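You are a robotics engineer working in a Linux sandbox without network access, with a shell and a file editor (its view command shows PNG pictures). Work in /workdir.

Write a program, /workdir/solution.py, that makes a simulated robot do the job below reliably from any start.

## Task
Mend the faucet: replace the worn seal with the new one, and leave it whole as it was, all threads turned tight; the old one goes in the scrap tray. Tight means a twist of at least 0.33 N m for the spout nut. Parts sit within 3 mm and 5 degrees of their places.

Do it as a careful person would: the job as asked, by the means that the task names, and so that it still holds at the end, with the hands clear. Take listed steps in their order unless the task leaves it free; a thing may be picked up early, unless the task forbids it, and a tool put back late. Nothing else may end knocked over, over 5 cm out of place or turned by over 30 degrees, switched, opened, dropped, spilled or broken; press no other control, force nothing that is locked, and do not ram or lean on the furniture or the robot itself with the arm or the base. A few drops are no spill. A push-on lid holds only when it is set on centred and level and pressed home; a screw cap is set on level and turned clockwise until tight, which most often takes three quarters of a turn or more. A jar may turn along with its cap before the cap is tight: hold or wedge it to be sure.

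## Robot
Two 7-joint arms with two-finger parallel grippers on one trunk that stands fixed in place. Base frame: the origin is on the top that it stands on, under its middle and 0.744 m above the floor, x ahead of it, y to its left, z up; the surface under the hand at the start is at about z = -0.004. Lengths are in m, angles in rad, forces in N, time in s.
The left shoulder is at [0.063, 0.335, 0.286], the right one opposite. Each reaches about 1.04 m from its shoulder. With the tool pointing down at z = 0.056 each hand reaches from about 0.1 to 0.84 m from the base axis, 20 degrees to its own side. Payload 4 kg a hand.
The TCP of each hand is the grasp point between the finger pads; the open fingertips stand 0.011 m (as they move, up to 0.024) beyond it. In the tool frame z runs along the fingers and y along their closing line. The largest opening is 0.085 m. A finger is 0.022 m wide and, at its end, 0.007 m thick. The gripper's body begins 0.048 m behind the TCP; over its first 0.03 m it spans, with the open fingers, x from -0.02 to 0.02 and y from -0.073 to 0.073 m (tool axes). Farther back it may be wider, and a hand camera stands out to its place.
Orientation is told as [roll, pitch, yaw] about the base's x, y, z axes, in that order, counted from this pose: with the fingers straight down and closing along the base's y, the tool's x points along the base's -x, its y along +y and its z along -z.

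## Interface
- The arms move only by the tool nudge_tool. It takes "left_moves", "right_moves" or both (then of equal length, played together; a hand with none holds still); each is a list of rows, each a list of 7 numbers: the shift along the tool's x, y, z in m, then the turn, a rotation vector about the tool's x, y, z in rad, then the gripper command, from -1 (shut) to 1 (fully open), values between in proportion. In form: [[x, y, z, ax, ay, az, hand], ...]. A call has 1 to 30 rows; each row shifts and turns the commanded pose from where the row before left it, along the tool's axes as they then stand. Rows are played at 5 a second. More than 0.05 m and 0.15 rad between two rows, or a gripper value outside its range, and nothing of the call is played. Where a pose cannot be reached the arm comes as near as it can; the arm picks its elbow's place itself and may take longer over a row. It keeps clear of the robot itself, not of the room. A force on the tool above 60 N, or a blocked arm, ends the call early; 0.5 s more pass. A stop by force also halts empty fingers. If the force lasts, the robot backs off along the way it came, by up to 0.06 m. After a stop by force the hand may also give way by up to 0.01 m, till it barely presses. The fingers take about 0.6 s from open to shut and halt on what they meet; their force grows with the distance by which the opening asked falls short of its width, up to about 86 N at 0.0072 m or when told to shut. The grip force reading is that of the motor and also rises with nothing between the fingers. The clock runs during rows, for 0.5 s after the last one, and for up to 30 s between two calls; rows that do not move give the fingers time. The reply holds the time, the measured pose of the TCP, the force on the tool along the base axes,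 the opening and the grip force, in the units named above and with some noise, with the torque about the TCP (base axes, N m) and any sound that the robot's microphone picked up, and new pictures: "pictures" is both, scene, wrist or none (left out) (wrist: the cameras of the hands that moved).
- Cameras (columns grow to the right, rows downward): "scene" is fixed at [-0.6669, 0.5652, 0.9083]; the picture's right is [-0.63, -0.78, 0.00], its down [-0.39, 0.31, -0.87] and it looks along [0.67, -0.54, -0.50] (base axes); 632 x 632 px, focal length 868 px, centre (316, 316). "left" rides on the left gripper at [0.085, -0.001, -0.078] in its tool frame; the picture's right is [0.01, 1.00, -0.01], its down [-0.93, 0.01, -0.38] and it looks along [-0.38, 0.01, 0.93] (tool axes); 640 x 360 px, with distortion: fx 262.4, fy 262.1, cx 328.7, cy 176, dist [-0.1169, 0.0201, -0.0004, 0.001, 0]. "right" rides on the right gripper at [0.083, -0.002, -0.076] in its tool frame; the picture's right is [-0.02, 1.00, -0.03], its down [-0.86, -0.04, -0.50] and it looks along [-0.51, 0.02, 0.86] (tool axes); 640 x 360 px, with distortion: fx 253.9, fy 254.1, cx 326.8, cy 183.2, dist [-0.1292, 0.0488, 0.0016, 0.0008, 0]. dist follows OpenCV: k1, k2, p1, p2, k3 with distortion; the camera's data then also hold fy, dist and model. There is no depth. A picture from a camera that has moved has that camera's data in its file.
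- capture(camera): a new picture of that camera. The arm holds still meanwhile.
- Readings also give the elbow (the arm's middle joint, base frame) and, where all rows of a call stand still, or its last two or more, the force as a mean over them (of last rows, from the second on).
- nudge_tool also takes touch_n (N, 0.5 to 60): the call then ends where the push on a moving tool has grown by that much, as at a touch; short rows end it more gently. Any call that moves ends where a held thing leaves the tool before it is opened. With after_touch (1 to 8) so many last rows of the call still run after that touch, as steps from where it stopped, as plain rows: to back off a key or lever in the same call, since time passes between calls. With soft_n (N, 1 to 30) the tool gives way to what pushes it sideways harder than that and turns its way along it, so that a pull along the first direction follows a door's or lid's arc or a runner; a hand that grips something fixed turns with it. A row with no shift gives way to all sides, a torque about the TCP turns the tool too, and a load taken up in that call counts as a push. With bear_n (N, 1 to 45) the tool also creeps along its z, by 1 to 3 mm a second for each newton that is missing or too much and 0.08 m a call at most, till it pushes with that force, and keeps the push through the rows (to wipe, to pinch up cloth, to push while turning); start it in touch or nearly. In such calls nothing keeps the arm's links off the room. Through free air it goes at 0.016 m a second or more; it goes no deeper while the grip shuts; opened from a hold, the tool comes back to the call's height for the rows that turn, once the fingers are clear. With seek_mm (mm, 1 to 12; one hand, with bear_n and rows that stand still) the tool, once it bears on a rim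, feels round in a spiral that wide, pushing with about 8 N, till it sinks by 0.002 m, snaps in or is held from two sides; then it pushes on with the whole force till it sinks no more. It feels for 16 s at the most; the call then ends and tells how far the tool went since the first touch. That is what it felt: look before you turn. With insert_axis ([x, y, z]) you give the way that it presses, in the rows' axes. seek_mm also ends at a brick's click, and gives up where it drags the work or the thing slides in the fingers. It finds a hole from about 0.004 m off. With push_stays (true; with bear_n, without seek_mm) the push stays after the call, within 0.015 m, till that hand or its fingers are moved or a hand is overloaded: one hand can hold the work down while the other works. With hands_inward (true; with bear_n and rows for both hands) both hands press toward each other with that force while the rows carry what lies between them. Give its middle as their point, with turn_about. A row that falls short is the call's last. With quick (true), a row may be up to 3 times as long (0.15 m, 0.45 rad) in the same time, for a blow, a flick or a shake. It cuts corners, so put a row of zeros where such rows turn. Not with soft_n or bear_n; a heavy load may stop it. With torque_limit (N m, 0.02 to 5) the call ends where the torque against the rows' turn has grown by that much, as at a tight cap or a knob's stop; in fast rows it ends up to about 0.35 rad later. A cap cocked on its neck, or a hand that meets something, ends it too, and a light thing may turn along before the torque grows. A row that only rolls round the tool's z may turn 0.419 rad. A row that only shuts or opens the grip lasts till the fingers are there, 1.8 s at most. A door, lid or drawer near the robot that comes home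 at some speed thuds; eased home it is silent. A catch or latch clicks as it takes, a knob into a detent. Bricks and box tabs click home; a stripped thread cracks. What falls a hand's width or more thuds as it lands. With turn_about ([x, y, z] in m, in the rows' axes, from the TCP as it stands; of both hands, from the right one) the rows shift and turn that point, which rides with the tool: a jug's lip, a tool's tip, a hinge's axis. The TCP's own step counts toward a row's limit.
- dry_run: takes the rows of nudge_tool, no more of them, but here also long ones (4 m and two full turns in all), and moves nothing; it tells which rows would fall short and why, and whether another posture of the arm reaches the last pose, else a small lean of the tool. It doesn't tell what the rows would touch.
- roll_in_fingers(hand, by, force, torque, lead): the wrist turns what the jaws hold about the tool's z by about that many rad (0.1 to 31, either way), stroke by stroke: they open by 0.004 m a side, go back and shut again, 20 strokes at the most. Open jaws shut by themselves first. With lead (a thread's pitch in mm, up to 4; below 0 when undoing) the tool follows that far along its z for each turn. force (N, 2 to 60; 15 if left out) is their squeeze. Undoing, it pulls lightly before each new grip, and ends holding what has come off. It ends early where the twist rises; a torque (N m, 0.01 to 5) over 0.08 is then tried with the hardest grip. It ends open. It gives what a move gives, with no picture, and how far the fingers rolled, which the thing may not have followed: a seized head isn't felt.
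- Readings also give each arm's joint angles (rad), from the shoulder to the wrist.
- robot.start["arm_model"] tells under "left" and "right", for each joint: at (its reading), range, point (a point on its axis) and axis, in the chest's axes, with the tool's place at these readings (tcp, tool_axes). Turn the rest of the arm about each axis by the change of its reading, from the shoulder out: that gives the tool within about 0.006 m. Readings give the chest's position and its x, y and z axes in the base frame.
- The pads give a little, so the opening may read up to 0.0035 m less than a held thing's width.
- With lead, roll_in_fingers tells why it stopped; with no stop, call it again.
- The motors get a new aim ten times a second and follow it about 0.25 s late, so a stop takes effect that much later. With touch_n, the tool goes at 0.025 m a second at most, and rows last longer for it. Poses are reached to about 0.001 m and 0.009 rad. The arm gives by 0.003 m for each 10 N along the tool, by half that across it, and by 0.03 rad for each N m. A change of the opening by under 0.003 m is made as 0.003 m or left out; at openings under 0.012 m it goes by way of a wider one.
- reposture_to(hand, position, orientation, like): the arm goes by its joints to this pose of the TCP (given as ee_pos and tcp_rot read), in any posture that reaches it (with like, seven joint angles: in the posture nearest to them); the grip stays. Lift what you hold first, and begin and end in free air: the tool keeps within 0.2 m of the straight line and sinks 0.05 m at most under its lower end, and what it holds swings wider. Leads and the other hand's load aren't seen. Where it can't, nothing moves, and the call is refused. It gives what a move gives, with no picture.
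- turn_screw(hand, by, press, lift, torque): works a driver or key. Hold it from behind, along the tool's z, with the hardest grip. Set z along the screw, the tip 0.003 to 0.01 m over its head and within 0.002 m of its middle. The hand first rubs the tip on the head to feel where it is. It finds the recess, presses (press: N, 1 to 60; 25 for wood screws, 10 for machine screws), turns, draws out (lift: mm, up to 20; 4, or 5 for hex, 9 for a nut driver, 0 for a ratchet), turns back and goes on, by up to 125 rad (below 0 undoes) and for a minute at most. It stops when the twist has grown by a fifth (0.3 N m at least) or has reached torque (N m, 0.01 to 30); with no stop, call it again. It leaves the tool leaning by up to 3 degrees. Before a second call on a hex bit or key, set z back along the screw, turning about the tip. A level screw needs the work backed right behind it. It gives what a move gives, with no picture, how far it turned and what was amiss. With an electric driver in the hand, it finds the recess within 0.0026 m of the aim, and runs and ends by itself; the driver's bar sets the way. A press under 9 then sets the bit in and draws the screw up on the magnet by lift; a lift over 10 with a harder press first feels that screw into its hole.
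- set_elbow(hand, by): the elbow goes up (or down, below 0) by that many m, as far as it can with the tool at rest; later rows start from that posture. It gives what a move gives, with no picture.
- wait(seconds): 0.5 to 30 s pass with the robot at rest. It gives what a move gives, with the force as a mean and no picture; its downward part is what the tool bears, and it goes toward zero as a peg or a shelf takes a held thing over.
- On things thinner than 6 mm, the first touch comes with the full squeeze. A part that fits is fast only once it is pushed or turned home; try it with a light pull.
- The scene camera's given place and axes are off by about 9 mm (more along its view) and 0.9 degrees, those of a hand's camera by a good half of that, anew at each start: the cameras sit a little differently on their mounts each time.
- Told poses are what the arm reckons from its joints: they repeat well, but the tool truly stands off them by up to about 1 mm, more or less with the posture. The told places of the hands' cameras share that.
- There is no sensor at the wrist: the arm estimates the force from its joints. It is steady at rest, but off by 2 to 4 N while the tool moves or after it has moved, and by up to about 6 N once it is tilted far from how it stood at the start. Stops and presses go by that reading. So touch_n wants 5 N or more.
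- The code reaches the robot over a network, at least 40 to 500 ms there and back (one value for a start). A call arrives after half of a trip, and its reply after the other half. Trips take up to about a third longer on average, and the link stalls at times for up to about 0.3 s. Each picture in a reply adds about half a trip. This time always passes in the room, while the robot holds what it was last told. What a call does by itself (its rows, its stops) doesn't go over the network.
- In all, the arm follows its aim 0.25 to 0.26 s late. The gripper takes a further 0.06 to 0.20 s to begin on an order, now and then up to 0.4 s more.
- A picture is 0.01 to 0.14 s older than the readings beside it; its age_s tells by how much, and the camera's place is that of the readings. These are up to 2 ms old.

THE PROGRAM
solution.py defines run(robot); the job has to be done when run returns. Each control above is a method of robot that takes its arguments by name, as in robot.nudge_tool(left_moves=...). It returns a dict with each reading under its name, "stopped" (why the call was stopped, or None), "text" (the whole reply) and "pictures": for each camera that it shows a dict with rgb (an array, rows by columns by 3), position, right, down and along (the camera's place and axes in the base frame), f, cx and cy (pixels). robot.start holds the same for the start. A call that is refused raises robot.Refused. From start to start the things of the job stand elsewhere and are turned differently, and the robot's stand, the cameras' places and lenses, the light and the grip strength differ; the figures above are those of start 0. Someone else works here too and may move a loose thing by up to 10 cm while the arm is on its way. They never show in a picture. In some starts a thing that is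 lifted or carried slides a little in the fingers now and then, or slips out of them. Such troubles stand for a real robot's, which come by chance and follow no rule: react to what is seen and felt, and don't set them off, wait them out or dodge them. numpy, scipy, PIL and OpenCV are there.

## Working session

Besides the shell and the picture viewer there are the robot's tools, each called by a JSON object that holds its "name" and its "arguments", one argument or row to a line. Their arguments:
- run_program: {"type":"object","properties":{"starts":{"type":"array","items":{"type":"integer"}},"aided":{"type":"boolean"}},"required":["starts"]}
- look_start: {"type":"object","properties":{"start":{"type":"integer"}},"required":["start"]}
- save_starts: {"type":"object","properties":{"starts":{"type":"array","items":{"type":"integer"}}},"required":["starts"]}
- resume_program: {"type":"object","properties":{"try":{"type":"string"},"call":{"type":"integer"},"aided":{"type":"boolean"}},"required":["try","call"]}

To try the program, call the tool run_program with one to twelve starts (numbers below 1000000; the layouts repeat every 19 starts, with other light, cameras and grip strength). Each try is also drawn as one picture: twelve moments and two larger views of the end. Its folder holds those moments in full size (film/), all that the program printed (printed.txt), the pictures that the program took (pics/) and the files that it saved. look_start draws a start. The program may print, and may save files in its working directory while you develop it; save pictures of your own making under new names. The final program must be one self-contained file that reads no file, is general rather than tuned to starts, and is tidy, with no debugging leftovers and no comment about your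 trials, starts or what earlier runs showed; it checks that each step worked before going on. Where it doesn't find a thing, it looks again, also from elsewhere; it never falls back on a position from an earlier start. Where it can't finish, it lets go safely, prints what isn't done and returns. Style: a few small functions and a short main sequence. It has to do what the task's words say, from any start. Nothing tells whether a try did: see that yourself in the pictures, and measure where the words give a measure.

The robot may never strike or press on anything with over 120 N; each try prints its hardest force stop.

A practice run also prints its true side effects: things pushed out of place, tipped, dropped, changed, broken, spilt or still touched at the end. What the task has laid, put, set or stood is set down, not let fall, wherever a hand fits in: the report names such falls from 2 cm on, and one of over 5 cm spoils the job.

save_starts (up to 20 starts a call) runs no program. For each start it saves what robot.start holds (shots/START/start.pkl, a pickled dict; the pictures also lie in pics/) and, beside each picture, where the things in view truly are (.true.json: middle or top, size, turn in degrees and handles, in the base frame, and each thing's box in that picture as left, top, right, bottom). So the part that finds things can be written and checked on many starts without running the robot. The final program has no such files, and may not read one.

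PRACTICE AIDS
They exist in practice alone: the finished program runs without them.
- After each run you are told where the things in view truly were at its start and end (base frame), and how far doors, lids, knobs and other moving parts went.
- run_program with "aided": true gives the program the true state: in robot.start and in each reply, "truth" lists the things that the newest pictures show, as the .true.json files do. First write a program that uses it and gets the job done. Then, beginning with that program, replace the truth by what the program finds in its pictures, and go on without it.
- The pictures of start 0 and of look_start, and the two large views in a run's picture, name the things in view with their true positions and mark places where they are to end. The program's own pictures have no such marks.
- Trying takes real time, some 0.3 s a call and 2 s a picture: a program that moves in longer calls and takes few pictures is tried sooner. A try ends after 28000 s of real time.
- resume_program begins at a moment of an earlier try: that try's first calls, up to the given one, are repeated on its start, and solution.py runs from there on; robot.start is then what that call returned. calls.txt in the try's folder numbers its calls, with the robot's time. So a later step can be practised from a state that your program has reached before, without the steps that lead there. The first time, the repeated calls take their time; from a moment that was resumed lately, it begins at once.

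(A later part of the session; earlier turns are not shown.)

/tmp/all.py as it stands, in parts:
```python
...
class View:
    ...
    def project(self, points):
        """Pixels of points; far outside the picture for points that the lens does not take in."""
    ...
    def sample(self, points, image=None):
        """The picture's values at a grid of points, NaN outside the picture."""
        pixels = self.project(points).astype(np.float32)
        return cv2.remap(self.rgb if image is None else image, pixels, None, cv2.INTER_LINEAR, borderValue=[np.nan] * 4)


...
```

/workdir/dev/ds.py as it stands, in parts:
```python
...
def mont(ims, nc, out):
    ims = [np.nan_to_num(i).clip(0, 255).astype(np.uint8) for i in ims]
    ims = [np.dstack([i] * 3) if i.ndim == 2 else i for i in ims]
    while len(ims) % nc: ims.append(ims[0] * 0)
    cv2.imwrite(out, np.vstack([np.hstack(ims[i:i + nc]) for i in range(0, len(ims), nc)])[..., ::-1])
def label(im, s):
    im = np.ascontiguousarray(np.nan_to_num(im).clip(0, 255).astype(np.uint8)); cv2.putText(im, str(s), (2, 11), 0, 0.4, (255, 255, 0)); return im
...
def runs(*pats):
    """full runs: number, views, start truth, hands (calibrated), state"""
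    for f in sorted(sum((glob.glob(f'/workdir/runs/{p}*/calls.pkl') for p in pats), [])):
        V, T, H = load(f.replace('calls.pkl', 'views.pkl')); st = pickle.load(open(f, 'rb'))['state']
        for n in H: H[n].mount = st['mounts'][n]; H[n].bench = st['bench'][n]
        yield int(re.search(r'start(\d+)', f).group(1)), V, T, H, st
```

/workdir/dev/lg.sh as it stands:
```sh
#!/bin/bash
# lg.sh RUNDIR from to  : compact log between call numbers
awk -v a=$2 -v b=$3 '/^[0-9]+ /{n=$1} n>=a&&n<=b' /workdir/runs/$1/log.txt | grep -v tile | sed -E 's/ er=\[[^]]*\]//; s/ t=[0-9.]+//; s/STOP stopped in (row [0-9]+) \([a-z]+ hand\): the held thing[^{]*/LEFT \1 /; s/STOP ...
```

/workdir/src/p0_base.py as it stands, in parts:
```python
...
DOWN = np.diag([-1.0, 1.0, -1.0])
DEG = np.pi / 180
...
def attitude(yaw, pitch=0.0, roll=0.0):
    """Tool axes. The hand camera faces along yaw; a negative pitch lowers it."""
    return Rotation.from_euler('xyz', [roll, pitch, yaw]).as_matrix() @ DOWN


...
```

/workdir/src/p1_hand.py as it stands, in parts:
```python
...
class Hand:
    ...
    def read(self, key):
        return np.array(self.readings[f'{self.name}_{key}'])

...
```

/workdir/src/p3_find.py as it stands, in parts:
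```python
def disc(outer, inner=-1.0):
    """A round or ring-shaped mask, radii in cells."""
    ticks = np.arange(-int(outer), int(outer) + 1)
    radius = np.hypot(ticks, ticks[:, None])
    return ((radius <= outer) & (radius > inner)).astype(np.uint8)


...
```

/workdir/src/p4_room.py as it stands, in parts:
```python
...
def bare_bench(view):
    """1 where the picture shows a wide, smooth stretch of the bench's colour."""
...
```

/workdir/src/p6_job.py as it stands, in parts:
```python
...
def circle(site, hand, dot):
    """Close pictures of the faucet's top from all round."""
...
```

{"name": "run_program", "arguments": {
  "starts": [271,272,273,274,275,276,277,278,279,280,281,282],
  "aided": true
}}

```text
start 271: the program ran to its end; ended at 1032 s after 492 calls; force stops 0; side effects: none; picture: runs/053_start271/film.png
truly, at the start (base frame, m): spout middle [0.324, 0.176, 0.098], turned 86.0 degrees; slip ring middle [0.319, 0.107, 0.12], turned -79.0 degrees; spout nut middle [0.319, 0.106, 0.132], turned 52.0 degrees; trim dome middle [0.319, 0.106, 0.147], turned -80.0 degrees; faucet lever middle [0.35, 0.112, 0.177], turned -80.0 degrees; worn seal middle [0.319, 0.105, 0.058], turned -79.0 degrees; scrap tray top [0.356, -0.032, -0.005], turned 12.0 degrees; can of iced tea middle [0.29, -0.221, 0.047], turned -24.0 degrees; leaflet middle [0.573, 0.051, 0.124], turned -79.0 degrees; box of waffle mix middle [0.469, 0.441, 0.087], turned -123.0 degrees; scrap tray middle [0.356, -0.032, 0.004], turned 12.0 degrees
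truly, at the end (base frame, m): new seal middle [0.319, 0.107, 0.058], turned 81.0 degrees; spout middle [0.324, 0.176, 0.099], turned 85.0 degrees; slip ring middle [0.318, 0.105, 0.119], turned -85.0 degrees; spout nut middle [0.319, 0.106, 0.13], turned 20.0 degrees; trim dome middle [0.319, 0.106, 0.147], turned -75.0 degrees; faucet lever middle [0.35, 0.112, 0.177], turned -79.0 degrees; worn seal middle [0.355, -0.032, 0.0], turned 22.0 degrees; scrap tray top [0.356, -0.032, -0.005], turned 12.0 degrees; box of waffle mix middle [0.469, 0.441, 0.087], turned -123.0 degrees
[455] astray faucet lever: the lever sits askew
t=1031.8 lever 0/1d dome 0 nut 2 ring 2 spout 1/-1d seal 2

start 272: the program ran to its end; ended at 1352 s after 512 calls; force stops 0; side effects: none; picture: runs/053_start272/film.png
truly, at the start (base frame, m): new seal middle [0.2, -0.573, -0.003], turned -34.0 degrees; spout middle [0.323, -0.047, 0.104], turned 67.0 degrees; slip ring middle [0.294, -0.115, 0.128], turned -98.0 degrees; spout nut middle [0.294, -0.115, 0.14], turned -43.0 degrees; trim dome middle [0.294, -0.115, 0.156], turned -98.0 degrees; faucet lever middle [0.327, -0.12, 0.188], turned -98.0 degrees; worn seal middle [0.294, -0.115, 0.062], turned -98.0 degrees; scrap tray top [0.156, -0.144, -0.004], turned -105.0 degrees; leaflet middle [0.526, -0.219, 0.129], turned -90.0 degrees; cream cleanser middle [0.272, -0.312, 0.1], turned -154.0 degrees; joist hanger middle [0.576, 0.211, 0.042], turned 156.0 degrees
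truly, at the end (base frame, m): new seal middle [0.293, -0.115, 0.062], turned 54.0 degrees; spout middle [0.322, -0.048, 0.106], turned 67.0 degrees; slip ring middle [0.293, -0.115, 0.127], turned -106.0 degrees; spout nut middle [0.294, -0.115, 0.138], turned 2.0 degrees; trim dome middle [0.294, -0.115, 0.156], turned -17.0 degrees; faucet lever middle [0.327, -0.12, 0.188], turned -98.0 degrees; worn seal middle [0.153, -0.145, 0.001], turned -174.0 degrees; scrap tray top [0.156, -0.144, -0.004], turned -105.0 degrees; cream cleanser middle [0.272, -0.312, 0.1], turned -154.0 degrees
[243] misfit the spout did not go onto the column
[441] astray trim dome: the trim dome is not in the fingers
t=1352.2 lever 0/0d dome 0 nut 2 ring 1 spout 2/0d seal 1

start 273: the program ran to its end; ended at 1301 s after 532 calls; force stops 2, the hardest at 62 N; side effects: none; picture: runs/053_start273/film.png
truly, at the start (base frame, m): new seal middle [0.093, 0.008, 0.003], turned -12.0 degrees; spout middle [0.387, 0.062, 0.108], turned 60.0 degrees; slip ring middle [0.352, -0.001, 0.132], turned -104.0 degrees; spout nut middle [0.351, -0.001, 0.144], turned 15.0 degrees; trim dome middle [0.351, -0.001, 0.16], turned -105.0 degrees; faucet lever middle [0.383, -0.01, 0.191], turned -105.0 degrees; worn seal middle [0.351, -0.001, 0.067], turned -105.0 degrees; scrap tray top [0.184, -0.038, 0.003], turned 85.0 degrees; leaflet middle [0.552, -0.168, 0.137], turned -114.0 degrees; box of fig bars middle [0.627, 0.284, 0.094], turned -46.0 degrees; scrap tray middle [0.184, -0.038, 0.011], turned 85.0 degrees; yellow triangle tile middle [0.376, 0.357, 0.005], turned 104.0 degrees
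truly, at the end (base frame, m): new seal middle [0.351, -0.001, 0.067], turned 104.0 degrees; spout middle [0.387, 0.061, 0.11], turned 60.0 degrees; slip ring middle [0.351, -0.002, 0.131], turned 168.0 degrees; spout nut middle [0.351, -0.001, 0.142], turned -29.0 degrees; trim dome middle [0.351, -0.001, 0.159], turned -104.0 degrees; faucet lever middle [0.383, -0.009, 0.191], turned -103.0 degrees; worn seal middle [0.178, -0.037, 0.007], turned 99.0 degrees; scrap tray top [0.184, -0.038, 0.003], turned 85.0 degrees; white diamond tile middle [0.328, 0.526, 0.004], turned -61.0 degrees; white diamond tile middle [0.415, 0.452, 0.004], turned -101.0 degrees
[148] astray spout nut: stopped in row 21 (right hand): the held thing left the tool
[298] astray slip ring: stopped in row 8 (right hand): the held thing left the tool;
t=1301.3 lever 1/2d dome 1 nut 2 ring 2 spout 2/0d seal 0

start 274: the program ran to its end; ended at 1218 s after 512 calls; force stops 0; side effects: none; picture: runs/053_start274/film.png
truly, at the start (base frame, m): new seal middle [0.284, -0.299, -0.003], turned -140.0 degrees; spout middle [0.343, 0.127, 0.103], turned 89.0 degrees; slip ring middle [0.341, 0.055, 0.125], turned -76.0 degrees; spout nut middle [0.341, 0.054, 0.136], turned 128.0 degrees; trim dome middle [0.341, 0.054, 0.153], turned -76.0 degrees; faucet lever middle [0.373, 0.062, 0.184], turned -76.0 degrees; worn seal middle [0.341, 0.055, 0.061], turned -76.0 degrees; scrap tray top [0.474, -0.117, -0.004], turned -82.0 degrees; leaflet middle [0.635, -0.023, 0.12], turned -78.0 degrees
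truly, at the end (base frame, m): new seal middle [0.341, 0.054, 0.061], turned -175.0 degrees; spout middle [0.343, 0.126, 0.103], turned 88.0 degrees; slip ring middle [0.341, 0.054, 0.124], turned 18.0 degrees; spout nut middle [0.341, 0.054, 0.135], turned 158.0 degrees; trim dome middle [0.341, 0.054, 0.153], turned -75.0 degrees; faucet lever middle [0.374, 0.061, 0.184], turned -78.0 degrees; worn seal middle [0.473, -0.118, 0.001], turned 153.0 degrees; scrap tray top [0.474, -0.117, -0.004], turned -82.0 degrees
[171] astray spout: stopped in row 17 (left hand): the held thing left the tool;
fallen 0.35 -90 err [2 1 -1] 90
fallen 0.38 -90 err [3 1 -1] 90
[296] astray slip ring: the slip ring was not found
t=1218.5 lever 1/-2d dome 0 nut 1 ring 1 spout 1/-1d seal 1

start 275: the program ran to its end; ended at 1450 s after 573 calls; force stops 0; side effects: none; picture: runs/053_start275/film.png
truly, at the start (base frame, m): new seal middle [0.073, -0.154, 0.003], turned 67.0 degrees; spout middle [0.295, 0.218, 0.106], turned 74.0 degrees; slip ring middle [0.275, 0.15, 0.127], turned -91.0 degrees; spout nut middle [0.275, 0.15, 0.139], turned 76.0 degrees; trim dome middle [0.275, 0.15, 0.155], turned -91.0 degrees; faucet lever middle [0.307, 0.149, 0.185], turned -91.0 degrees; worn seal middle [0.275, 0.15, 0.065], turned -91.0 degrees; scrap tray top [0.297, 0.021, 0.002], turned -2.0 degrees; jar of oregano middle [0.42, -0.237, 0.046], turned -41.0 degrees; leaflet middle [0.533, 0.074, 0.134], turned -90.0 degrees; scrap tray middle [0.297, 0.021, 0.011], turned -2.0 degrees; can of peach halves middle [0.238, 0.465, 0.053], turned 11.0 degrees; laundry detergent middle [0.514, 0.46, 0.141], turned -68.0 degrees
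truly, at the end (base frame, m): new seal middle [0.274, 0.149, 0.065], turned -143.0 degrees; spout middle [0.294, 0.217, 0.107], turned 73.0 degrees; slip ring middle [0.274, 0.149, 0.127], turned -90.0 degrees; spout nut middle [0.275, 0.15, 0.138], turned -105.0 degrees; trim dome middle [0.275, 0.15, 0.155], turned -104.0 degrees; faucet lever middle [0.307, 0.147, 0.185], turned -94.0 degrees; worn seal middle [0.296, 0.029, 0.007], turned -8.0 degrees; scrap tray top [0.297, 0.021, 0.002], turned -2.0 degrees; laundry detergent middle [0.514, 0.46, 0.141], turned -68.0 degrees; can of peach halves middle [0.238, 0.465, 0.053], turned 11.0 degrees
[70] astray faucet lever: the faucet lever is not in the fingers
[78] astray faucet lever: the faucet lever is not in the fingers
fallen 0.37 180 err [5 -4 -0] 169
fallen 0.53 180 err [1 1 -0] 169
[246] astray spout: the spout is not in the fingers
[358] misfit the spout did not go onto the column
t=1449.7 lever 2/-3d dome 0 nut 1 ring 1 spout 2/-1d seal 1

start 276: the program ran to its end; ended at 1201 s after 423 calls; force stops 0; side effects: faucet seal on the floor; picture: runs/053_start276/film.png
truly, at the start (base frame, m): new seal middle [0.227, -0.056, 0.003], turned 86.0 degrees; spout middle [0.594, -0.11, 0.106], turned -25.0 degrees; slip ring middle [0.53, -0.081, 0.126], turned 170.0 degrees; spout nut middle [0.53, -0.081, 0.137], turned 170.0 degrees; trim dome middle [0.53, -0.081, 0.154], turned 170.0 degrees; faucet lever middle [0.525, -0.112, 0.184], turned 170.0 degrees; worn seal middle [0.53, -0.081, 0.065], turned 170.0 degrees; scrap tray top [0.376, 0.137, 0.002], turned -23.0 degrees; leaflet middle [0.47, -0.308, 0.131], turned 169.0 degrees; scrap tray middle [0.376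, 0.137, 0.01], turned -23.0 degrees
truly, at the end (base frame, m): spout middle [0.415, 0.272, 0.027], turned 170.0 degrees; slip ring middle [0.62, 0.19, 0.003], turned -110.0 degrees; spout nut middle [0.69, 0.101, 0.005], turned 174.0 degrees; trim dome middle [0.23, 0.11, 0.007], turned 49.0 degrees; faucet lever middle [0.556, 0.099, 0.008], turned 40.0 degrees; worn seal middle [0.379, 0.139, 0.007], turned 7.0 degrees; scrap tray top [0.376, 0.137, 0.002], turned -23.0 degrees; leaflet middle [0.47, -0.308, 0.131], turned 169.0 degrees
[71] astray faucet lever: stopped in row 30 (right hand): the held thing left the tool
fallen 0.47 0 err [2 1 -1] 27
[273] astray new seal: stopped in row 26 (left hand): the held thing left the tool;
[285] astray new seal: the new seal is out of reach
[297] astray new seal: the new seal is out of reach
[309] astray new seal: the new seal is out of reach
[321] astray new seal: the new seal is out of reach
[333] astray new seal: the new seal is out of reach
[345] astray new seal: the new seal is out of reach
[363] astray new seal: the new seal was not found
[375] astray new seal: the new seal is out of reach
[387] astray new seal: the new seal is out of reach
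[399] astray new seal: the new seal is out of reach
[411] astray new seal: the new seal is out of reach
The faucet is not mended: the new seal could not be brought to its place. Parts that are off it: faucet lever, trim dome, spout nut, slip ring, worn seal, new seal, spout.
t=1200.4 lever 277/50d dome 385 nut 276 ring 311 spout 429/15d seal 991

start 277: the program ran to its end; ended at 1202 s after 482 calls; force stops 0; side effects: none; picture: runs/053_start277/film.png
truly, at the start (base frame, m): spout middle [0.381, 0.225, 0.1], turned 72.0 degrees; slip ring middle [0.359, 0.158, 0.12], turned -93.0 degrees; spout nut middle [0.359, 0.158, 0.131], turned -93.0 degrees; trim dome middle [0.359, 0.158, 0.148], turned -93.0 degrees; faucet lever middle [0.391, 0.157, 0.178], turned -93.0 degrees; worn seal middle [0.359, 0.158, 0.058], turned -93.0 degrees; scrap tray top [0.429, -0.049, -0.004], turned -93.0 degrees
truly, at the end (base frame, m): new seal middle [0.359, 0.159, 0.058], turned 142.0 degrees; spout middle [0.381, 0.225, 0.1], turned 71.0 degrees; slip ring middle [0.359, 0.157, 0.12], turned -92.0 degrees; spout nut middle [0.359, 0.158, 0.131], turned 75.0 degrees; trim dome middle [0.359, 0.158, 0.148], turned -94.0 degrees; faucet lever middle [0.391, 0.156, 0.178], turned -94.0 degrees; worn seal middle [0.432, -0.049, 0.001], turned -114.0 degrees; scrap tray top [0.429, -0.049, -0.004], turned -93.0 degrees; jar of oregano middle [0.415, -0.337, 0.04], turned -11.0 degrees
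[265] misfit the spout did not go onto the column
t=1201.6 lever 1/-1d dome 0 nut 0 ring 1 spout 0/-1d seal 1

start 278: the program ran to its end; ended at 1411 s after 599 calls; force stops 0; side effects: none; picture: runs/053_start278/film.png
truly, at the start (base frame, m): new seal middle [0.231, -0.209, -0.003], turned -138.0 degrees; spout middle [0.282, 0.29, 0.098], turned 89.0 degrees; slip ring middle [0.28, 0.221, 0.118], turned -76.0 degrees; spout nut middle [0.28, 0.221, 0.128], turned -76.0 degrees; trim dome middle [0.28, 0.221, 0.145], turned -76.0 degrees; faucet lever middle [0.31, 0.228, 0.175], turned -76.0 degrees; worn seal middle [0.28, 0.221, 0.057], turned -76.0 degrees; scrap tray top [0.418, 0.056, -0.004], turned -85.0 degrees; tall mug middle [0.432, -0.27, 0.062], turned 131.0 degrees; scrap tray middle [0.418, 0.056, 0.005], turned -85.0 degrees; leaflet middle [0.613, 0.068, 0.133], turned -74.0 degrees
truly, at the end (base frame, m): new seal middle [0.279, 0.221, 0.057], turned 119.0 degrees; spout middle [0.282, 0.289, 0.098], turned 88.0 degrees; slip ring middle [0.28, 0.22, 0.118], turned -77.0 degrees; spout nut middle [0.28, 0.221, 0.128], turned 158.0 degrees; trim dome middle [0.28, 0.221, 0.145], turned 123.0 degrees; faucet lever middle [0.311, 0.228, 0.175], turned -77.0 degrees; worn seal middle [0.418, 0.057, 0.001], turned 160.0 degrees; scrap tray top [0.418, 0.056, -0.004], turned -85.0 degrees; tall mug middle [0.432, -0.27, 0.062], turned 131.0 degrees
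[259] misfit the spout did not go onto the column
[270] astray spout: stopped in row 5 (left hand): the held thing left the tool; 
fallen 0.20 0 err [-1 -2 -1] 10
[463] astray trim dome: the trim dome is not in the fingers
[528] astray faucet lever: the lever sits askew
[562] astray faucet lever: the lever sits askew
t=1410.7 lever 1/-1d dome 0 nut 0 ring 1 spout 1/-1d seal 1

start 279: the program ran to its end; ended at 243 s after 90 calls; force stops 2, the hardest at 74 N; side effects: faucet dome is still touched; book orchard letters is still touched; picture: runs/053_start279/film.png
truly, at the start (base frame, m): new seal middle [0.139, -0.003, 0.001], turned -52.0 degrees; spout middle [0.343, 0.178, 0.105], turned 61.0 degrees; slip ring middle [0.308, 0.116, 0.126], turned -104.0 degrees; spout nut middle [0.308, 0.117, 0.137], turned -104.0 degrees; trim dome middle [0.308, 0.117, 0.154], turned -104.0 degrees; faucet lever middle [0.339, 0.108, 0.184], turned -104.0 degrees; worn seal middle [0.308, 0.117, 0.063], turned -104.0 degrees; scrap tray top [0.325, -0.131, 0.001], turned -108.0 degrees; book orchard letters middle [0.569, 0.202, 0.107], turned 91.0 degrees; leaflet middle [0.48, -0.188, 0.132], turned -105.0 degrees; scrap tray middle [0.325, -0.131, 0.01], turned -108.0 degrees
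truly, at the end (base frame, m): new seal middle [0.139, -0.003, 0.001], turned -52.0 degrees; spout middle [0.343, 0.178, 0.105], turned 61.0 degrees; slip ring middle [0.308, 0.116, 0.126], turned -104.0 degrees; spout nut middle [0.308, 0.117, 0.137], turned -104.0 degrees; trim dome middle [0.494, 0.115, 0.108], turned 126.0 degrees; faucet lever middle [0.507, 0.349, 0.007], turned 40.0 degrees; worn seal middle [0.308, 0.117, 0.063], turned -104.0 degrees; scrap tray top [0.325, -0.131, 0.001], turned -108.0 degrees; book orchard letters middle [0.569, 0.195, 0.107], turned 91.0 degrees; leaflet middle [0.48, -0.188, 0.132], turned -105.0 degrees; scrap tray middle [0.325, -0.131, 0.01], turned -108.0 degrees; white diamond tile middle [0.492, 0.498, 0.003], turned -98.0 degrees; yellow triangle tile middle [0.35, 0.477, 0.003], turned 93.0 degrees; white diamond tile middle [0.415, 0.522, 0.003], turned -108.0 degrees
The faucet is not mended: stopped in row 13 (left hand): the force on the tool passed its limit at 74 N (the readings are from after the stop); the commanded pose is now the measured one. Parts that are off it: new seal, faucet lever.
t=242.6 lever 343/-36d dome 192 nut 0 ring 0 spout 0/0d seal 216

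start 280: the program ran to its end; ended at 1032 s after 440 calls; force stops 0; side effects: none; picture: runs/053_start280/film.png
truly, at the start (base frame, m): new seal middle [0.34, -0.105, 0.002], turned 166.0 degrees; spout middle [0.311, 0.21, 0.111], turned 70.0 degrees; slip ring middle [0.285, 0.14, 0.132], turned -95.0 degrees; spout nut middle [0.285, 0.14, 0.144], turned -95.0 degrees; trim dome middle [0.285, 0.14, 0.162], turned -95.0 degrees; faucet lever middle [0.318, 0.137, 0.193], turned -95.0 degrees; worn seal middle [0.285, 0.14, 0.067], turned -95.0 degrees; scrap tray top [0.12, 0.103, 0.001], turned -17.0 degrees; leaflet middle [0.535, -0.113, 0.122], turned -91.0 degrees
truly, at the end (base frame, m): new seal middle [0.285, 0.14, 0.067], turned -66.0 degrees; spout middle [0.311, 0.21, 0.111], turned 69.0 degrees; slip ring middle [0.284, 0.14, 0.132], turned -96.0 degrees; spout nut middle [0.285, 0.14, 0.144], turned 1.0 degrees; trim dome middle [0.285, 0.14, 0.162], turned -96.0 degrees; faucet lever middle [0.318, 0.135, 0.193], turned -98.0 degrees; worn seal middle [0.119, 0.107, 0.006], turned -75.0 degrees; scrap tray top [0.12, 0.103, 0.001], turned -17.0 degrees
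t=1032.0 lever 2/-3d dome 0 nut 0 ring 1 spout 0/-1d seal 0

start 281: the program ran to its end; ended at 1175 s after 508 calls; force stops 0; side effects: none; picture: runs/053_start281/film.png
truly, at the start (base frame, m): new seal middle [0.185, -0.253, 0.002], turned 132.0 degrees; spout middle [0.325, -0.075, 0.11], turned 75.0 degrees; slip ring middle [0.306, -0.147, 0.131], turned -90.0 degrees; spout nut middle [0.306, -0.147, 0.143], turned -90.0 degrees; trim dome middle [0.306, -0.147, 0.161], turned -90.0 degrees; faucet lever middle [0.34, -0.147, 0.192], turned -90.0 degrees; worn seal middle [0.306, -0.147, 0.066], turned -90.0 degrees; scrap tray top [0.375, -0.365, 0.001], turned -82.0 degrees; jar of oregano middle [0.595, 0.038, 0.045], turned 168.0 degrees; leaflet middle [0.579, -0.256, 0.12], turned -92.0 degrees
truly, at the end (base frame, m): new seal middle [0.306, -0.148, 0.066], turned 114.0 degrees; spout middle [0.326, -0.076, 0.11], turned 74.0 degrees; slip ring middle [0.306, -0.148, 0.131], turned -168.0 degrees; spout nut middle [0.306, -0.147, 0.143], turned 145.0 degrees; trim dome middle [0.306, -0.147, 0.161], turned -110.0 degrees; faucet lever middle [0.34, -0.146, 0.192], turned -89.0 degrees; worn seal middle [0.373, -0.363, 0.006], turned 139.0 degrees; scrap tray top [0.374, -0.365, 0.001], turned -82.0 degrees
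[277] misfit the spout did not go onto the column
[312] astray slip ring: the slip ring is not in the fingers
t=1175.4 lever 1/1d dome 0 nut 0 ring 1 spout 1/-1d seal 1

start 282: the program ran to its end; ended at 782 s after 290 calls; force stops 0; side effects: faucet spout is still touched; picture: runs/053_start282/film.png
truly, at the start (base frame, m): new seal middle [0.683, 0.169, 0.005], turned 17.0 degrees; spout middle [0.588, -0.082, 0.112], turned -19.0 degrees; slip ring middle [0.519, -0.059, 0.133], turned 176.0 degrees; spout nut middle [0.519, -0.059, 0.144], turned 176.0 degrees; trim dome middle [0.519, -0.059, 0.161], turned 176.0 degrees; faucet lever middle [0.517, -0.092, 0.193], turned 176.0 degrees; worn seal middle [0.519, -0.059, 0.068], turned 176.0 degrees; scrap tray top [0.301, -0.136, 0.004], turned 173.0 degrees; leaflet middle [0.403, -0.334, 0.125], turned 173.0 degrees; can of iced tea middle [0.521, 0.141, 0.055], turned -135.0 degrees
truly, at the end (base frame, m): new seal middle [0.52, -0.058, 0.068], turned 58.0 degrees; spout middle [0.777, -0.111, 0.034], turned -170.0 degrees; slip ring middle [0.449, 0.271, 0.004], turned -114.0 degrees; spout nut middle [0.189, -0.019, 0.007], turned -99.0 degrees; trim dome middle [0.692, -0.23, 0.009], turned -110.0 degrees; faucet lever middle [0.348, 0.047, 0.01], turned 20.0 degrees; worn seal middle [0.299, -0.138, 0.009], turned 60.0 degrees; scrap tray top [0.301, -0.137, 0.004], turned 173.0 degrees; yellow triangle tile middle [0.92, 0.008, 0.006], turned -7.0 degrees; white diamond tile middle [0.972, -0.107, 0.006], turned 171.0 degrees; white diamond tile middle [0.937, -0.231, 0.006], turned 120.0 degrees; white diamond tile middle [0.973, -0.049, 0.006], turned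 164.0 degrees; yellow triangle tile middle [1.023, -0.22, 0.006], turned -148.0 degrees; white diamond tile middle [1.001, 0.077, 0.006], turned 174.0 degrees; black liner tile middle [1.061, -0.051, 0.006], turned -97.0 degrees; can of iced tea middle [0.521, 0.141, 0.055], turned -135.0 degrees
The faucet is not mended: no place was found for the spout. Parts that are off it: faucet lever, trim dome, spout nut, slip ring, worn seal.
t=781.9 lever 285/24d dome 287 nut 360 ring 361 spout 207/29d seal 1
```

```bash
cd /workdir && cp old/solution_050.py solution.py; cat dev/lh.sh; dev/lh.sh 053_start279 70 90 230; echo; dev/lh.sh 053_start282 268 290 230; echo; dev/lh.sh 053_start276 262 275 230
```

```text
#!/bin/bash
/workdir/dev/lg.sh $1 $2 $3 400 | grep -v "look_round" | sed -E 's/ q=\[[^]]*\]//; s/ Tz=[-0-9.]+//; s/faucet //g; s/stand_up\///; s/:(lever|spout)//; s/\/follow_route//; s/ e=\[[^]]*\]//' | cut -c1-${4:-190}

70 pull_off/lift_off/grip/jaws l p=[307.3 117 220.3] a=[-14 0 0] F=[0 1 1] g=30.4/8.7 ff=34
 roomiest [522 329 27] [130 27 0] margin 0.046 ease 0.30
71 lay_aside/descend/travel l p=[494 363.9 164.1] a=[130 18 0] F=[-1 -0 2] g=30.4/8.7 ff=34.2 * lever [475 386 148] yaw 40 tilt 18 in l [-32.7 0.3 6.3]
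72 lay_aside/descend/travel l p=[522.4 329.7 62.9] a=[130 27 -0] F=[-0 -0 3] g=30.4/8.7 ff=33.2 * lever [506 350 42] yaw 40 tilt 27 in l [-32.7 -0.5 6.7]
73 lay_aside/sink l p=[523.2 329.2 27.3] a=[130 27 0] F=[-1 0 3] g=30.4/8.7 ff=33.9 TOUCH * lever [507 349 7] yaw 40 tilt 26 in l [-32 -0.4 6.4]
74 lay_aside/let_go/jaws l p=[523.2 329.2 27.3] a=[130 27 0] F=[-1 -0 3] g=42.5/42.6 ff=0
75 lay_aside/let_go/line l p=[522.2 328.4 87.5] a=[130 27 -0] F=[-0 -1 3] g=42.5/42.6 ff=0
 roomiest [308 117 169] [0 0 0] margin 0.033 ease 0.36
76 pull_off/over_faucet/travel:dome l p=[308.1 116 246.6] a=[0 0 0] F=[0 0 2] g=42.5/42.6 ff=0
77 pull_off/over_faucet/travel:dome l p=[308.2 116.1 247.2] a=[0 0 0] F=[0 1 2] g=42.5/42.6 ff=0.1
78 pull_off/straddle/jaws:dome l p=[308.2 116.1 247.2] a=[0 0 0] F=[0 1 2] g=65.5/65.8 ff=0.1
79 pull_off/straddle/line:dome l p=[307.8 116.7 198.9] a=[0 0 0] F=[1 1 2] g=65.5/65.8 ff=0.1
80 pull_off/straddle/sink:dome l p=[308 116.8 168.8] a=[0 0 0] F=[0 1 2] g=65.5/65.8 ff=0.1
81 pull_off/grip/jaws:dome l p=[308 116.6 168.8] a=[0 0 0] F=[0 -0 2] g=46.1/25.9 ff=33.8
82 pull_off/lift_off/line:dome l p=[307.7 116.6 192.4] a=[0 0 0] F=[-0 1 1] g=46.1/25.9 ff=34.4 {'heard': 'pop'} * trim dome [308 116 177] yaw -104 tilt 0 in l [-0.4 -0.6 15.4]
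83 pull_off/lift_off/line:dome l p=[307.6 116.5 217.8] a=[0 0 0] F=[1 1 1] g=46.1/25.9 ff=33.9 * trim dome [308 117 203] yaw -104 tilt 0 in l [-0.5 0.5 14.8]
84 pull_off/lift_off/line:dome l p=[307.6 116.6 217.6] a=[0 0 0] F=[1 1 1] g=46.1/25.9 ff=33.8 * trim dome [308 117 202] yaw -104 tilt 0 in l [-0.5 0.4 15.6]
85 pull_off/lift_off/grip/jaws:dome l p=[307.6 116.6 217.6] a=[0 0 0] F=[1 1 1] g=46.1/25.9 ff=33.9 * trim dome [308 117 203] yaw -104 tilt 0 in l [-0.5 0.4 14.6]
 roomiest [480 120 20] [-130 0 0] margin 0.033 ease 0.45
86 lay_aside/descend/travel:dome l p=[461.3 115.6 370.2] a=[-155 -0 0] F=[0 1 1] g=46.1/25.9 ff=33.9 * trim dome [461 115 355] yaw 101 tilt 0 in l [-0.5 0.4 15.2]
87 lay_aside/descend/travel:dome l p=[494.5 115.3 123.1] a=[-129 8 3] F=[-1 1 6] g=46.1/25.9 ff=33.5 STOP stopped in row 13 (left hand): the force on the tool passed its limit at 74 N (the readings are from after the stop); the co
 roomiest [480 120 20] [-130 0 0] margin 0.033 ease 0.45
88 give_up/lay_aside/descend/travel:dome l p=[492.8 113.7 123.3] a=[-129 8 3] F=[0 0 7] g=46.1/25.9 ff=33.9 STOP stopped in row 19 (left hand): the force on the tool passed its limit at 73 N (the readings are from after the stop);
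89 give_up/jaws r p=[360.1 -479.2 450.6] a=[90 10 -0] F=[-1 1 0] g=32.0/32 ff=0 {'stops so far': '2, the hardest at 74 N'}
90 give_up/park/travel r p=[359.9 -479.4 450.3] a=[90 10 -0] F=[-1 1 -1] g=32.0/32 ff=0.1 {'stops so far': '2, the hardest at 74 N'}
state {'foot': array([ 0.308, 0.117, -0.004]), 'scale': np.float64(0.9647693570668641), 'yaws': {'lever': np.float64(6.034475888770395), 'spout': np.float64(1.0559241974565694), 'trim dome': np.float64(0.0)}, 'mounts': {'right': a



268 fit_spout/look pic 38
 ring top [-4 -4.8 205.6] true [-3.6 -5.7 204.1] 0
269 fit_spout/line r p=[585.1 -87 291.3] a=[-18 -5 -0] F=[1 -2 -0] g=18.5/0 ff=50.8 * spout [584 -87 271] yaw -18 tilt 0 in r [2.9 -0.3 20.1]
 roomiest [301 229 38] [130 11 0] margin 0.039 ease 0.25
270 fit_spout/lay_aside/descend/travel r p=[248.3 229.6 369.0] a=[130 0 0] F=[2 0 -2] g=18.5/0 ff=50.8 * spout [251 227 349] yaw 130 tilt 5 in r [3.7 -0.4 20.0]
271 fit_spout/lay_aside/descend/travel r p=[301.2 228.5 72.8] a=[130 11 -0] F=[-0 2 -2] g=18.5/0 ff=50.7 * spout [306 223 54] yaw 130 tilt 16 in r [3.6 -0.1 19.8]
272 fit_spout/lay_aside/sink r p=[300.7 229.3 57.1] a=[130 10 -0] F=[0 1 1] g=18.5/0 ff=50.6 TOUCH * spout [306 224 38] yaw 130 tilt 16 in r [3.9 -0.6 20.1]
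273 fit_spout/lay_aside/sink r p=[301.4 229.4 57.3] a=[130 11 -0] F=[1 0 -0] g=18.5/0 ff=50.9 TOUCH * spout [307 224 39] yaw 131 tilt 16 in r [4.2 -0.7 19.4]
274 fit_spout/lay_aside/sink r p=[300.8 229 56.0] a=[130 10 -0] F=[0 -2 1] g=18.5/0 ff=50.6 TOUCH * spout [306 224 37] yaw 130 tilt 15 in r [3.7 -0.7 20.0]
 roomiest [771 -299 38] [-130 11 0] margin 0.037 ease 0.46
275 fit_spout/lay_aside/descend/travel r p=[663.1 -337 339.2] a=[-130 1 0] F=[-1 -2 1] g=18.5/0 ff=50.7 * spout [667 -333 319] yaw -130 tilt 6 in r [5.1 0.3 20.3]
276 fit_spout/lay_aside/descend/travel r p=[770.8 -298.8 73.1] a=[-130 11 0] F=[0 0 -1] g=18.5/0 ff=50.1 * spout [777 -292 54] yaw -130 tilt 15 in r [5.5 0.3 20.5]
277 fit_spout/lay_aside/sink r p=[770.9 -298.8 55.4] a=[-130 10 0] F=[-0 1 0] g=18.5/0 ff=50.4 TOUCH * spout [777 -292 37] yaw -130 tilt 15 in r [5.7 0.2 19.7]
 roomiest [174 108 38] [150 11 0] margin 0.032 ease 0.21
278 fit_spout/lay_aside/descend/travel r p=[186.4 135.8 369.4] a=[157 -0 0] F=[1 -0 -1] g=18.5/0 ff=51 * spout [192 134 349] yaw 158 tilt 4 in r [6 -0.5 20.4]
279 fit_spout/lay_aside/descend/travel r p=[173.4 108.2 72.3] a=[150 11 -0] F=[1 1 1] g=18.5/0 ff=51.1 * spout [182 104 54] yaw 150 tilt 15 in r [5.9 -0.6 19.8]
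280 fit_spout/lay_aside/sink r p=[173.2 108.2 56.4] a=[150 11 0] F=[1 1 0] g=18.5/0 ff=50.7 TOUCH * spout [182 104 38] yaw 150 tilt 15 in r [6 -0.8 19.9]
281 fit_spout/lay_aside/sink r p=[173.8 109 55.7] a=[150 10 0] F=[1 2 2] g=18.5/0 ff=50.5 TOUCH * spout [182 105 37] yaw 151 tilt 14 in r [5.6 -0.6 20.0]
 roomiest [181 171 38] [-140 11 0] margin 0.040 ease 0.26
282 give_up/lay_aside/descend/travel r p=[181 170.6 72.7] a=[-140 11 0] F=[-1 2 -1] g=18.5/0 ff=51.1 * spout [189 177 54] yaw -140 tilt 15 in r [6.6 0.1 20.3]
283 give_up/lay_aside/sink r p=[180.6 171 55.3] a=[-140 10 0] F=[1 1 0] g=18.5/0 ff=51.2 TOUCH * spout [188 177 36] yaw -140 tilt 14 in r [5.9 0.1 20.7]
 roomiest [795 -357 38] [170 11 0] margin 0.035 ease 0.44
284 give_up/lay_aside/descend/travel r p=[635.5 -268.3 369.5] a=[175 0 -0] F=[1 4 -0] g=18.5/0 ff=50.2 * spout [641 -269 349] yaw 175 tilt 4 in r [5.5 0.3 20.5]
285 give_up/lay_aside/descend/travel r p=[795.2 -355.8 72.8] a=[170 11 0] F=[1 2 -1] g=18.5/0 ff=50.5 * spout [808 -358 54] yaw 170 tilt 13 in r [9.2 -0.1 20.9]
286 give_up/lay_aside/sink r p=[795.2 -356 53.4] a=[170 11 -0] F=[-0 -0 1] g=18.5/0 ff=50.9 TOUCH * spout [808 -358 34] yaw 170 tilt 13 in r [9.2 -0.2 21.5]
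 roomiest [765 -113 38] [-170 11 0] margin 0.029 ease 0.42
287 give_up/lay_aside/descend/travel r p=[764.5 -112.6 72.7] a=[-170 11 -0] F=[0 -1 1] g=18.5/0 ff=50.8 * spout [777 -111 54] yaw -170 tilt 13 in r [8.8 0.6 20.8]
288 give_up/lay_aside/sink r p=[765.1 -112.3 52.7] a=[-170 11 0] F=[1 0 -1] g=18.5/0 ff=50.8 TOUCH * spout [777 -111 34] yaw -170 tilt 13 in r [8.3 0.8 20.6]
289 give_up/jaws l p=[361.2 479.6 450.3] a=[-90 10 -0] F=[1 -2 -0] g=56.2/56.4 ff=0
290 give_up/park/travel l p=[360.7 479.9 450.4] a=[-90 10 -0] F=[2 -2 -0] g=56.2/56.4 ff=0.1
state {'foot': array([ 0.519, -0.059, -0.001]), 'scale': np.float64(0.9929608587124198), 'yaws': {'lever': np.float64(4.642575810304916), 'spout': np.float64(5.964662718690621), 'trim dome': np.float64(1.3962634015954636), 'spout 



262 scrap/look:worn pic 34
263 pick_up/jaws:seal l p=[377 140.1 98.5] a=[87 -15 0] F=[1 -1 -2] g=85.2/85 ff=0
 roomiest [234 -54 21] [-160 -39 0] margin 0.071 ease 0.70
264 pick_up/hover/descend/travel:seal l p=[372.6 -3.1 305.7] a=[-160 -9 0] F=[1 -1 -0] g=85.2/85 ff=0.1
265 pick_up/hover/descend/travel:seal l p=[234.3 -54 81.4] a=[-160 -39 -0] F=[0 -1 -3] g=85.2/85 ff=0
266 pick_up/look:seal pic 35
 sighted True new seal [227.5 -56 -2.1] 0 err [0.5 -0.0]
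267 pick_up/travel:seal l p=[233.2 -53.7 60.9] a=[-160 -39 -0] F=[1 -1 -1] g=85.2/85 ff=0.1
268 pick_up/straddle/jaws:seal l p=[233.2 -53.6 60.9] a=[-160 -39 -0] F=[1 -1 -1] g=72.4/71.6 ff=0.1
269 pick_up/straddle/line:seal l p=[233.6 -54.1 52.1] a=[-160 -39 -0] F=[0 -1 -2] g=72.4/71.6 ff=0
270 pick_up/straddle/sink:seal l p=[233.6 -54.3 21.0] a=[-160 -39 -0] F=[2 -1 -2] g=72.4/71.6 ff=0.3
271 pick_up/grip/jaws:seal l p=[233.7 -54.5 22.3] a=[-160 -39 0] F=[2 -0 1] g=42.0/41.6 ff=3.8 * new seal [226 -57 3] yaw 91 tilt 0 in l [5.9 -0.3 20.1]
272 pick_up/line:seal l p=[233.6 -53.8 61.2] a=[-160 -39 -0] F=[1 -2 -2] g=42.0/41.6 ff=3.7 * new seal [226 -56 42] yaw 91 tilt 0 in l [6 -0.5 19.9]
273 slip_on/over_faucet/travel:seal l p=[540.9 -51.8 263.4] a=[-110 -34 0] F=[0 -1 -2] g=42.0/41.6 ff=4.1 LEFT row 26 * new seal [540 -55 240] yaw 145 tilt 7 in l [10.2 0.2 21.3]
 ASTRAY new seal stopped in row 26 (left hand): the held thing left the tool; the commanded pose is now the measured one
274 recover/recover/let_go/jaws:seal l p=[541 -52 262.9] a=[-110 -34 0] F=[0 -1 -2] g=69.6/69.6 ff=0.1 {'heard': 'thud'} * new seal [637 377 -55] yaw 54 tilt 94
275 recover/recover/let_go/line:seal l p=[541 -51.8 274.2] a=[-110 -34 0] F=[1 -0 -2] g=69.6/69.6 ff=0 {'heard': 'thud'} * new seal [724 467 -736] yaw 62 tilt 1
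```

View /workdir/runs/053_start279/film.png

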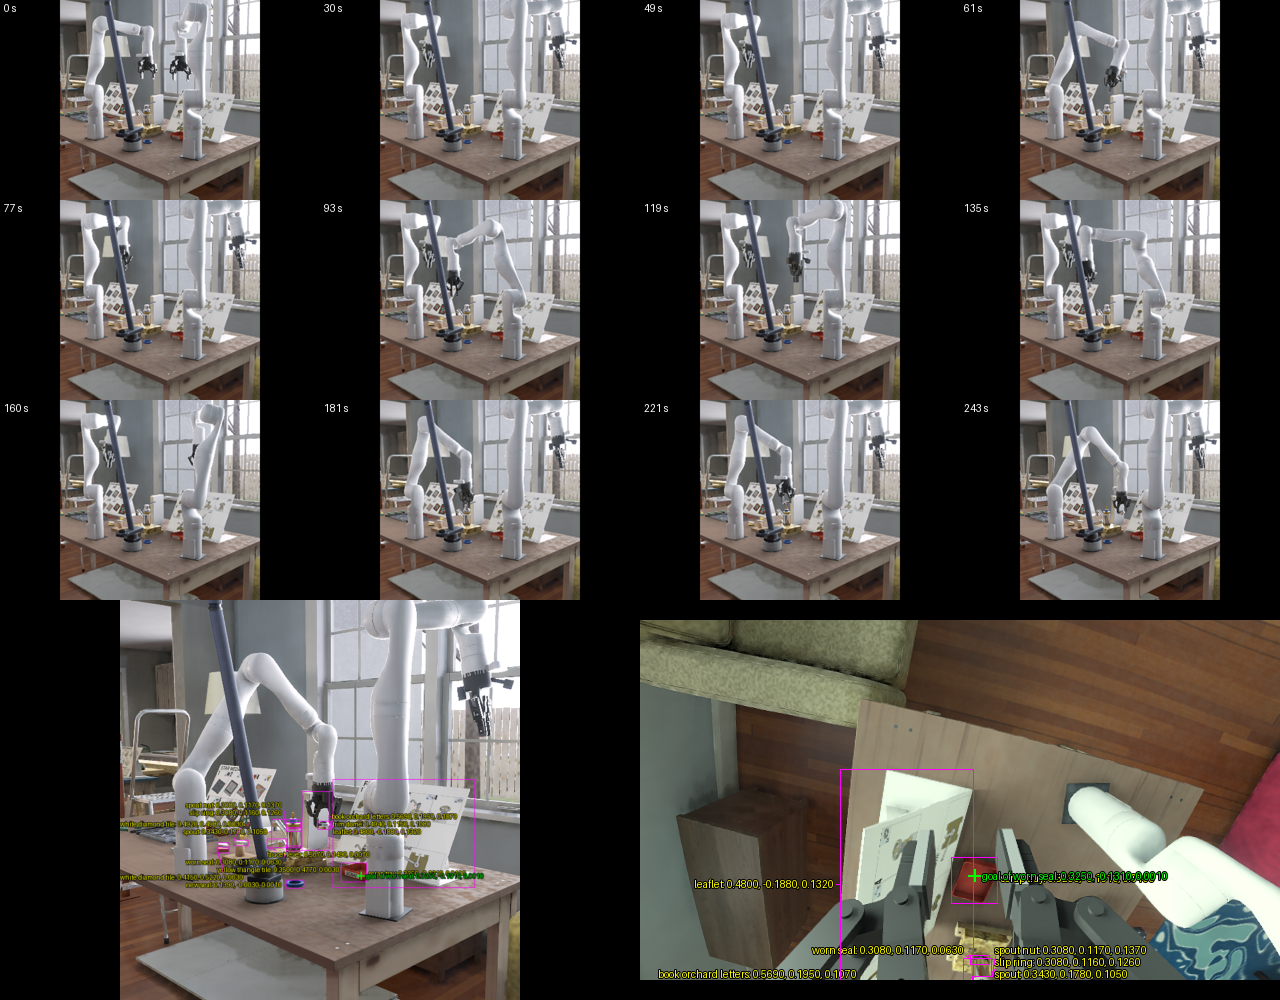

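```bash
cd /workdir && cat > dev/t41.py <<'P'
exec(open('/workdir/dev/ds.py').read())
(n,V,T,H,st),=runs(sys.argv[1])
t=T[sys.argv[2]]; print(t)
V=V[:24]; ims=[]
c=np.array(t['centre']); R=attitude(t['yaw']*DEG)@DOWN
pts=c+(np.stack(np.mgrid[-1:1:7j,-1:1:7j,-1:1:7j],-1).reshape(7,-1,3)*np.array(t['size'])/2*0.9)@R.T
for i,v in enumerate(V):
    b=bare_bench(v); k=(v.sample(pts,b)>0.9).mean(); print(i,v.hand.name,round(k,2),end='; ')
    if k>0 or len(sys.argv)>3:
        im=v.rgb.copy(); e=cv2.morphologyEx(b,cv2.MORPH_GRADIENT,disc(1))>0; im[e]=(0,255,0)
        for p in v.project(pts).reshape(-1,2)[::6]: cv2.circle(im,tuple(p.astype(int).tolist()),1,(255,0,0),-1)
        ims.append((k,label(im,i)))
mont([i for k,i in sorted(ims,key=lambda x:-x[0])[:6]],2,'/tmp/m.png')
P
python3 dev/t41.py 053_start279 "book orchard letters"
```

```text
{'name': 'book orchard letters', 'centre': [0.569, 0.202, 0.107], 'size': [0.028, 0.148, 0.22], 'yaw': 91.0, 'tilt': 0, 'foot_top_z': [-0.003, 0.217]}
0 right 0.01; 1 left 0.39; 2 right 0.0; 3 left 0.0; 4 right 0.0; 5 right 0.01; 6 left 0.0; 7 left 0.38; 8 left 0.0; 9 left 0.0; 10 left 0.0; 11 left 0.07; 12 left 0.0; 13 left 0.0; 14 right 0.01; 15 right 0.0; 16 right 0.0; 17 right 0.0; 18 right 0.08; 19 right 0.0; 20 right 0.01; 21 right 0.0; 22 right 0.02; 23 right 0.0; 
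```

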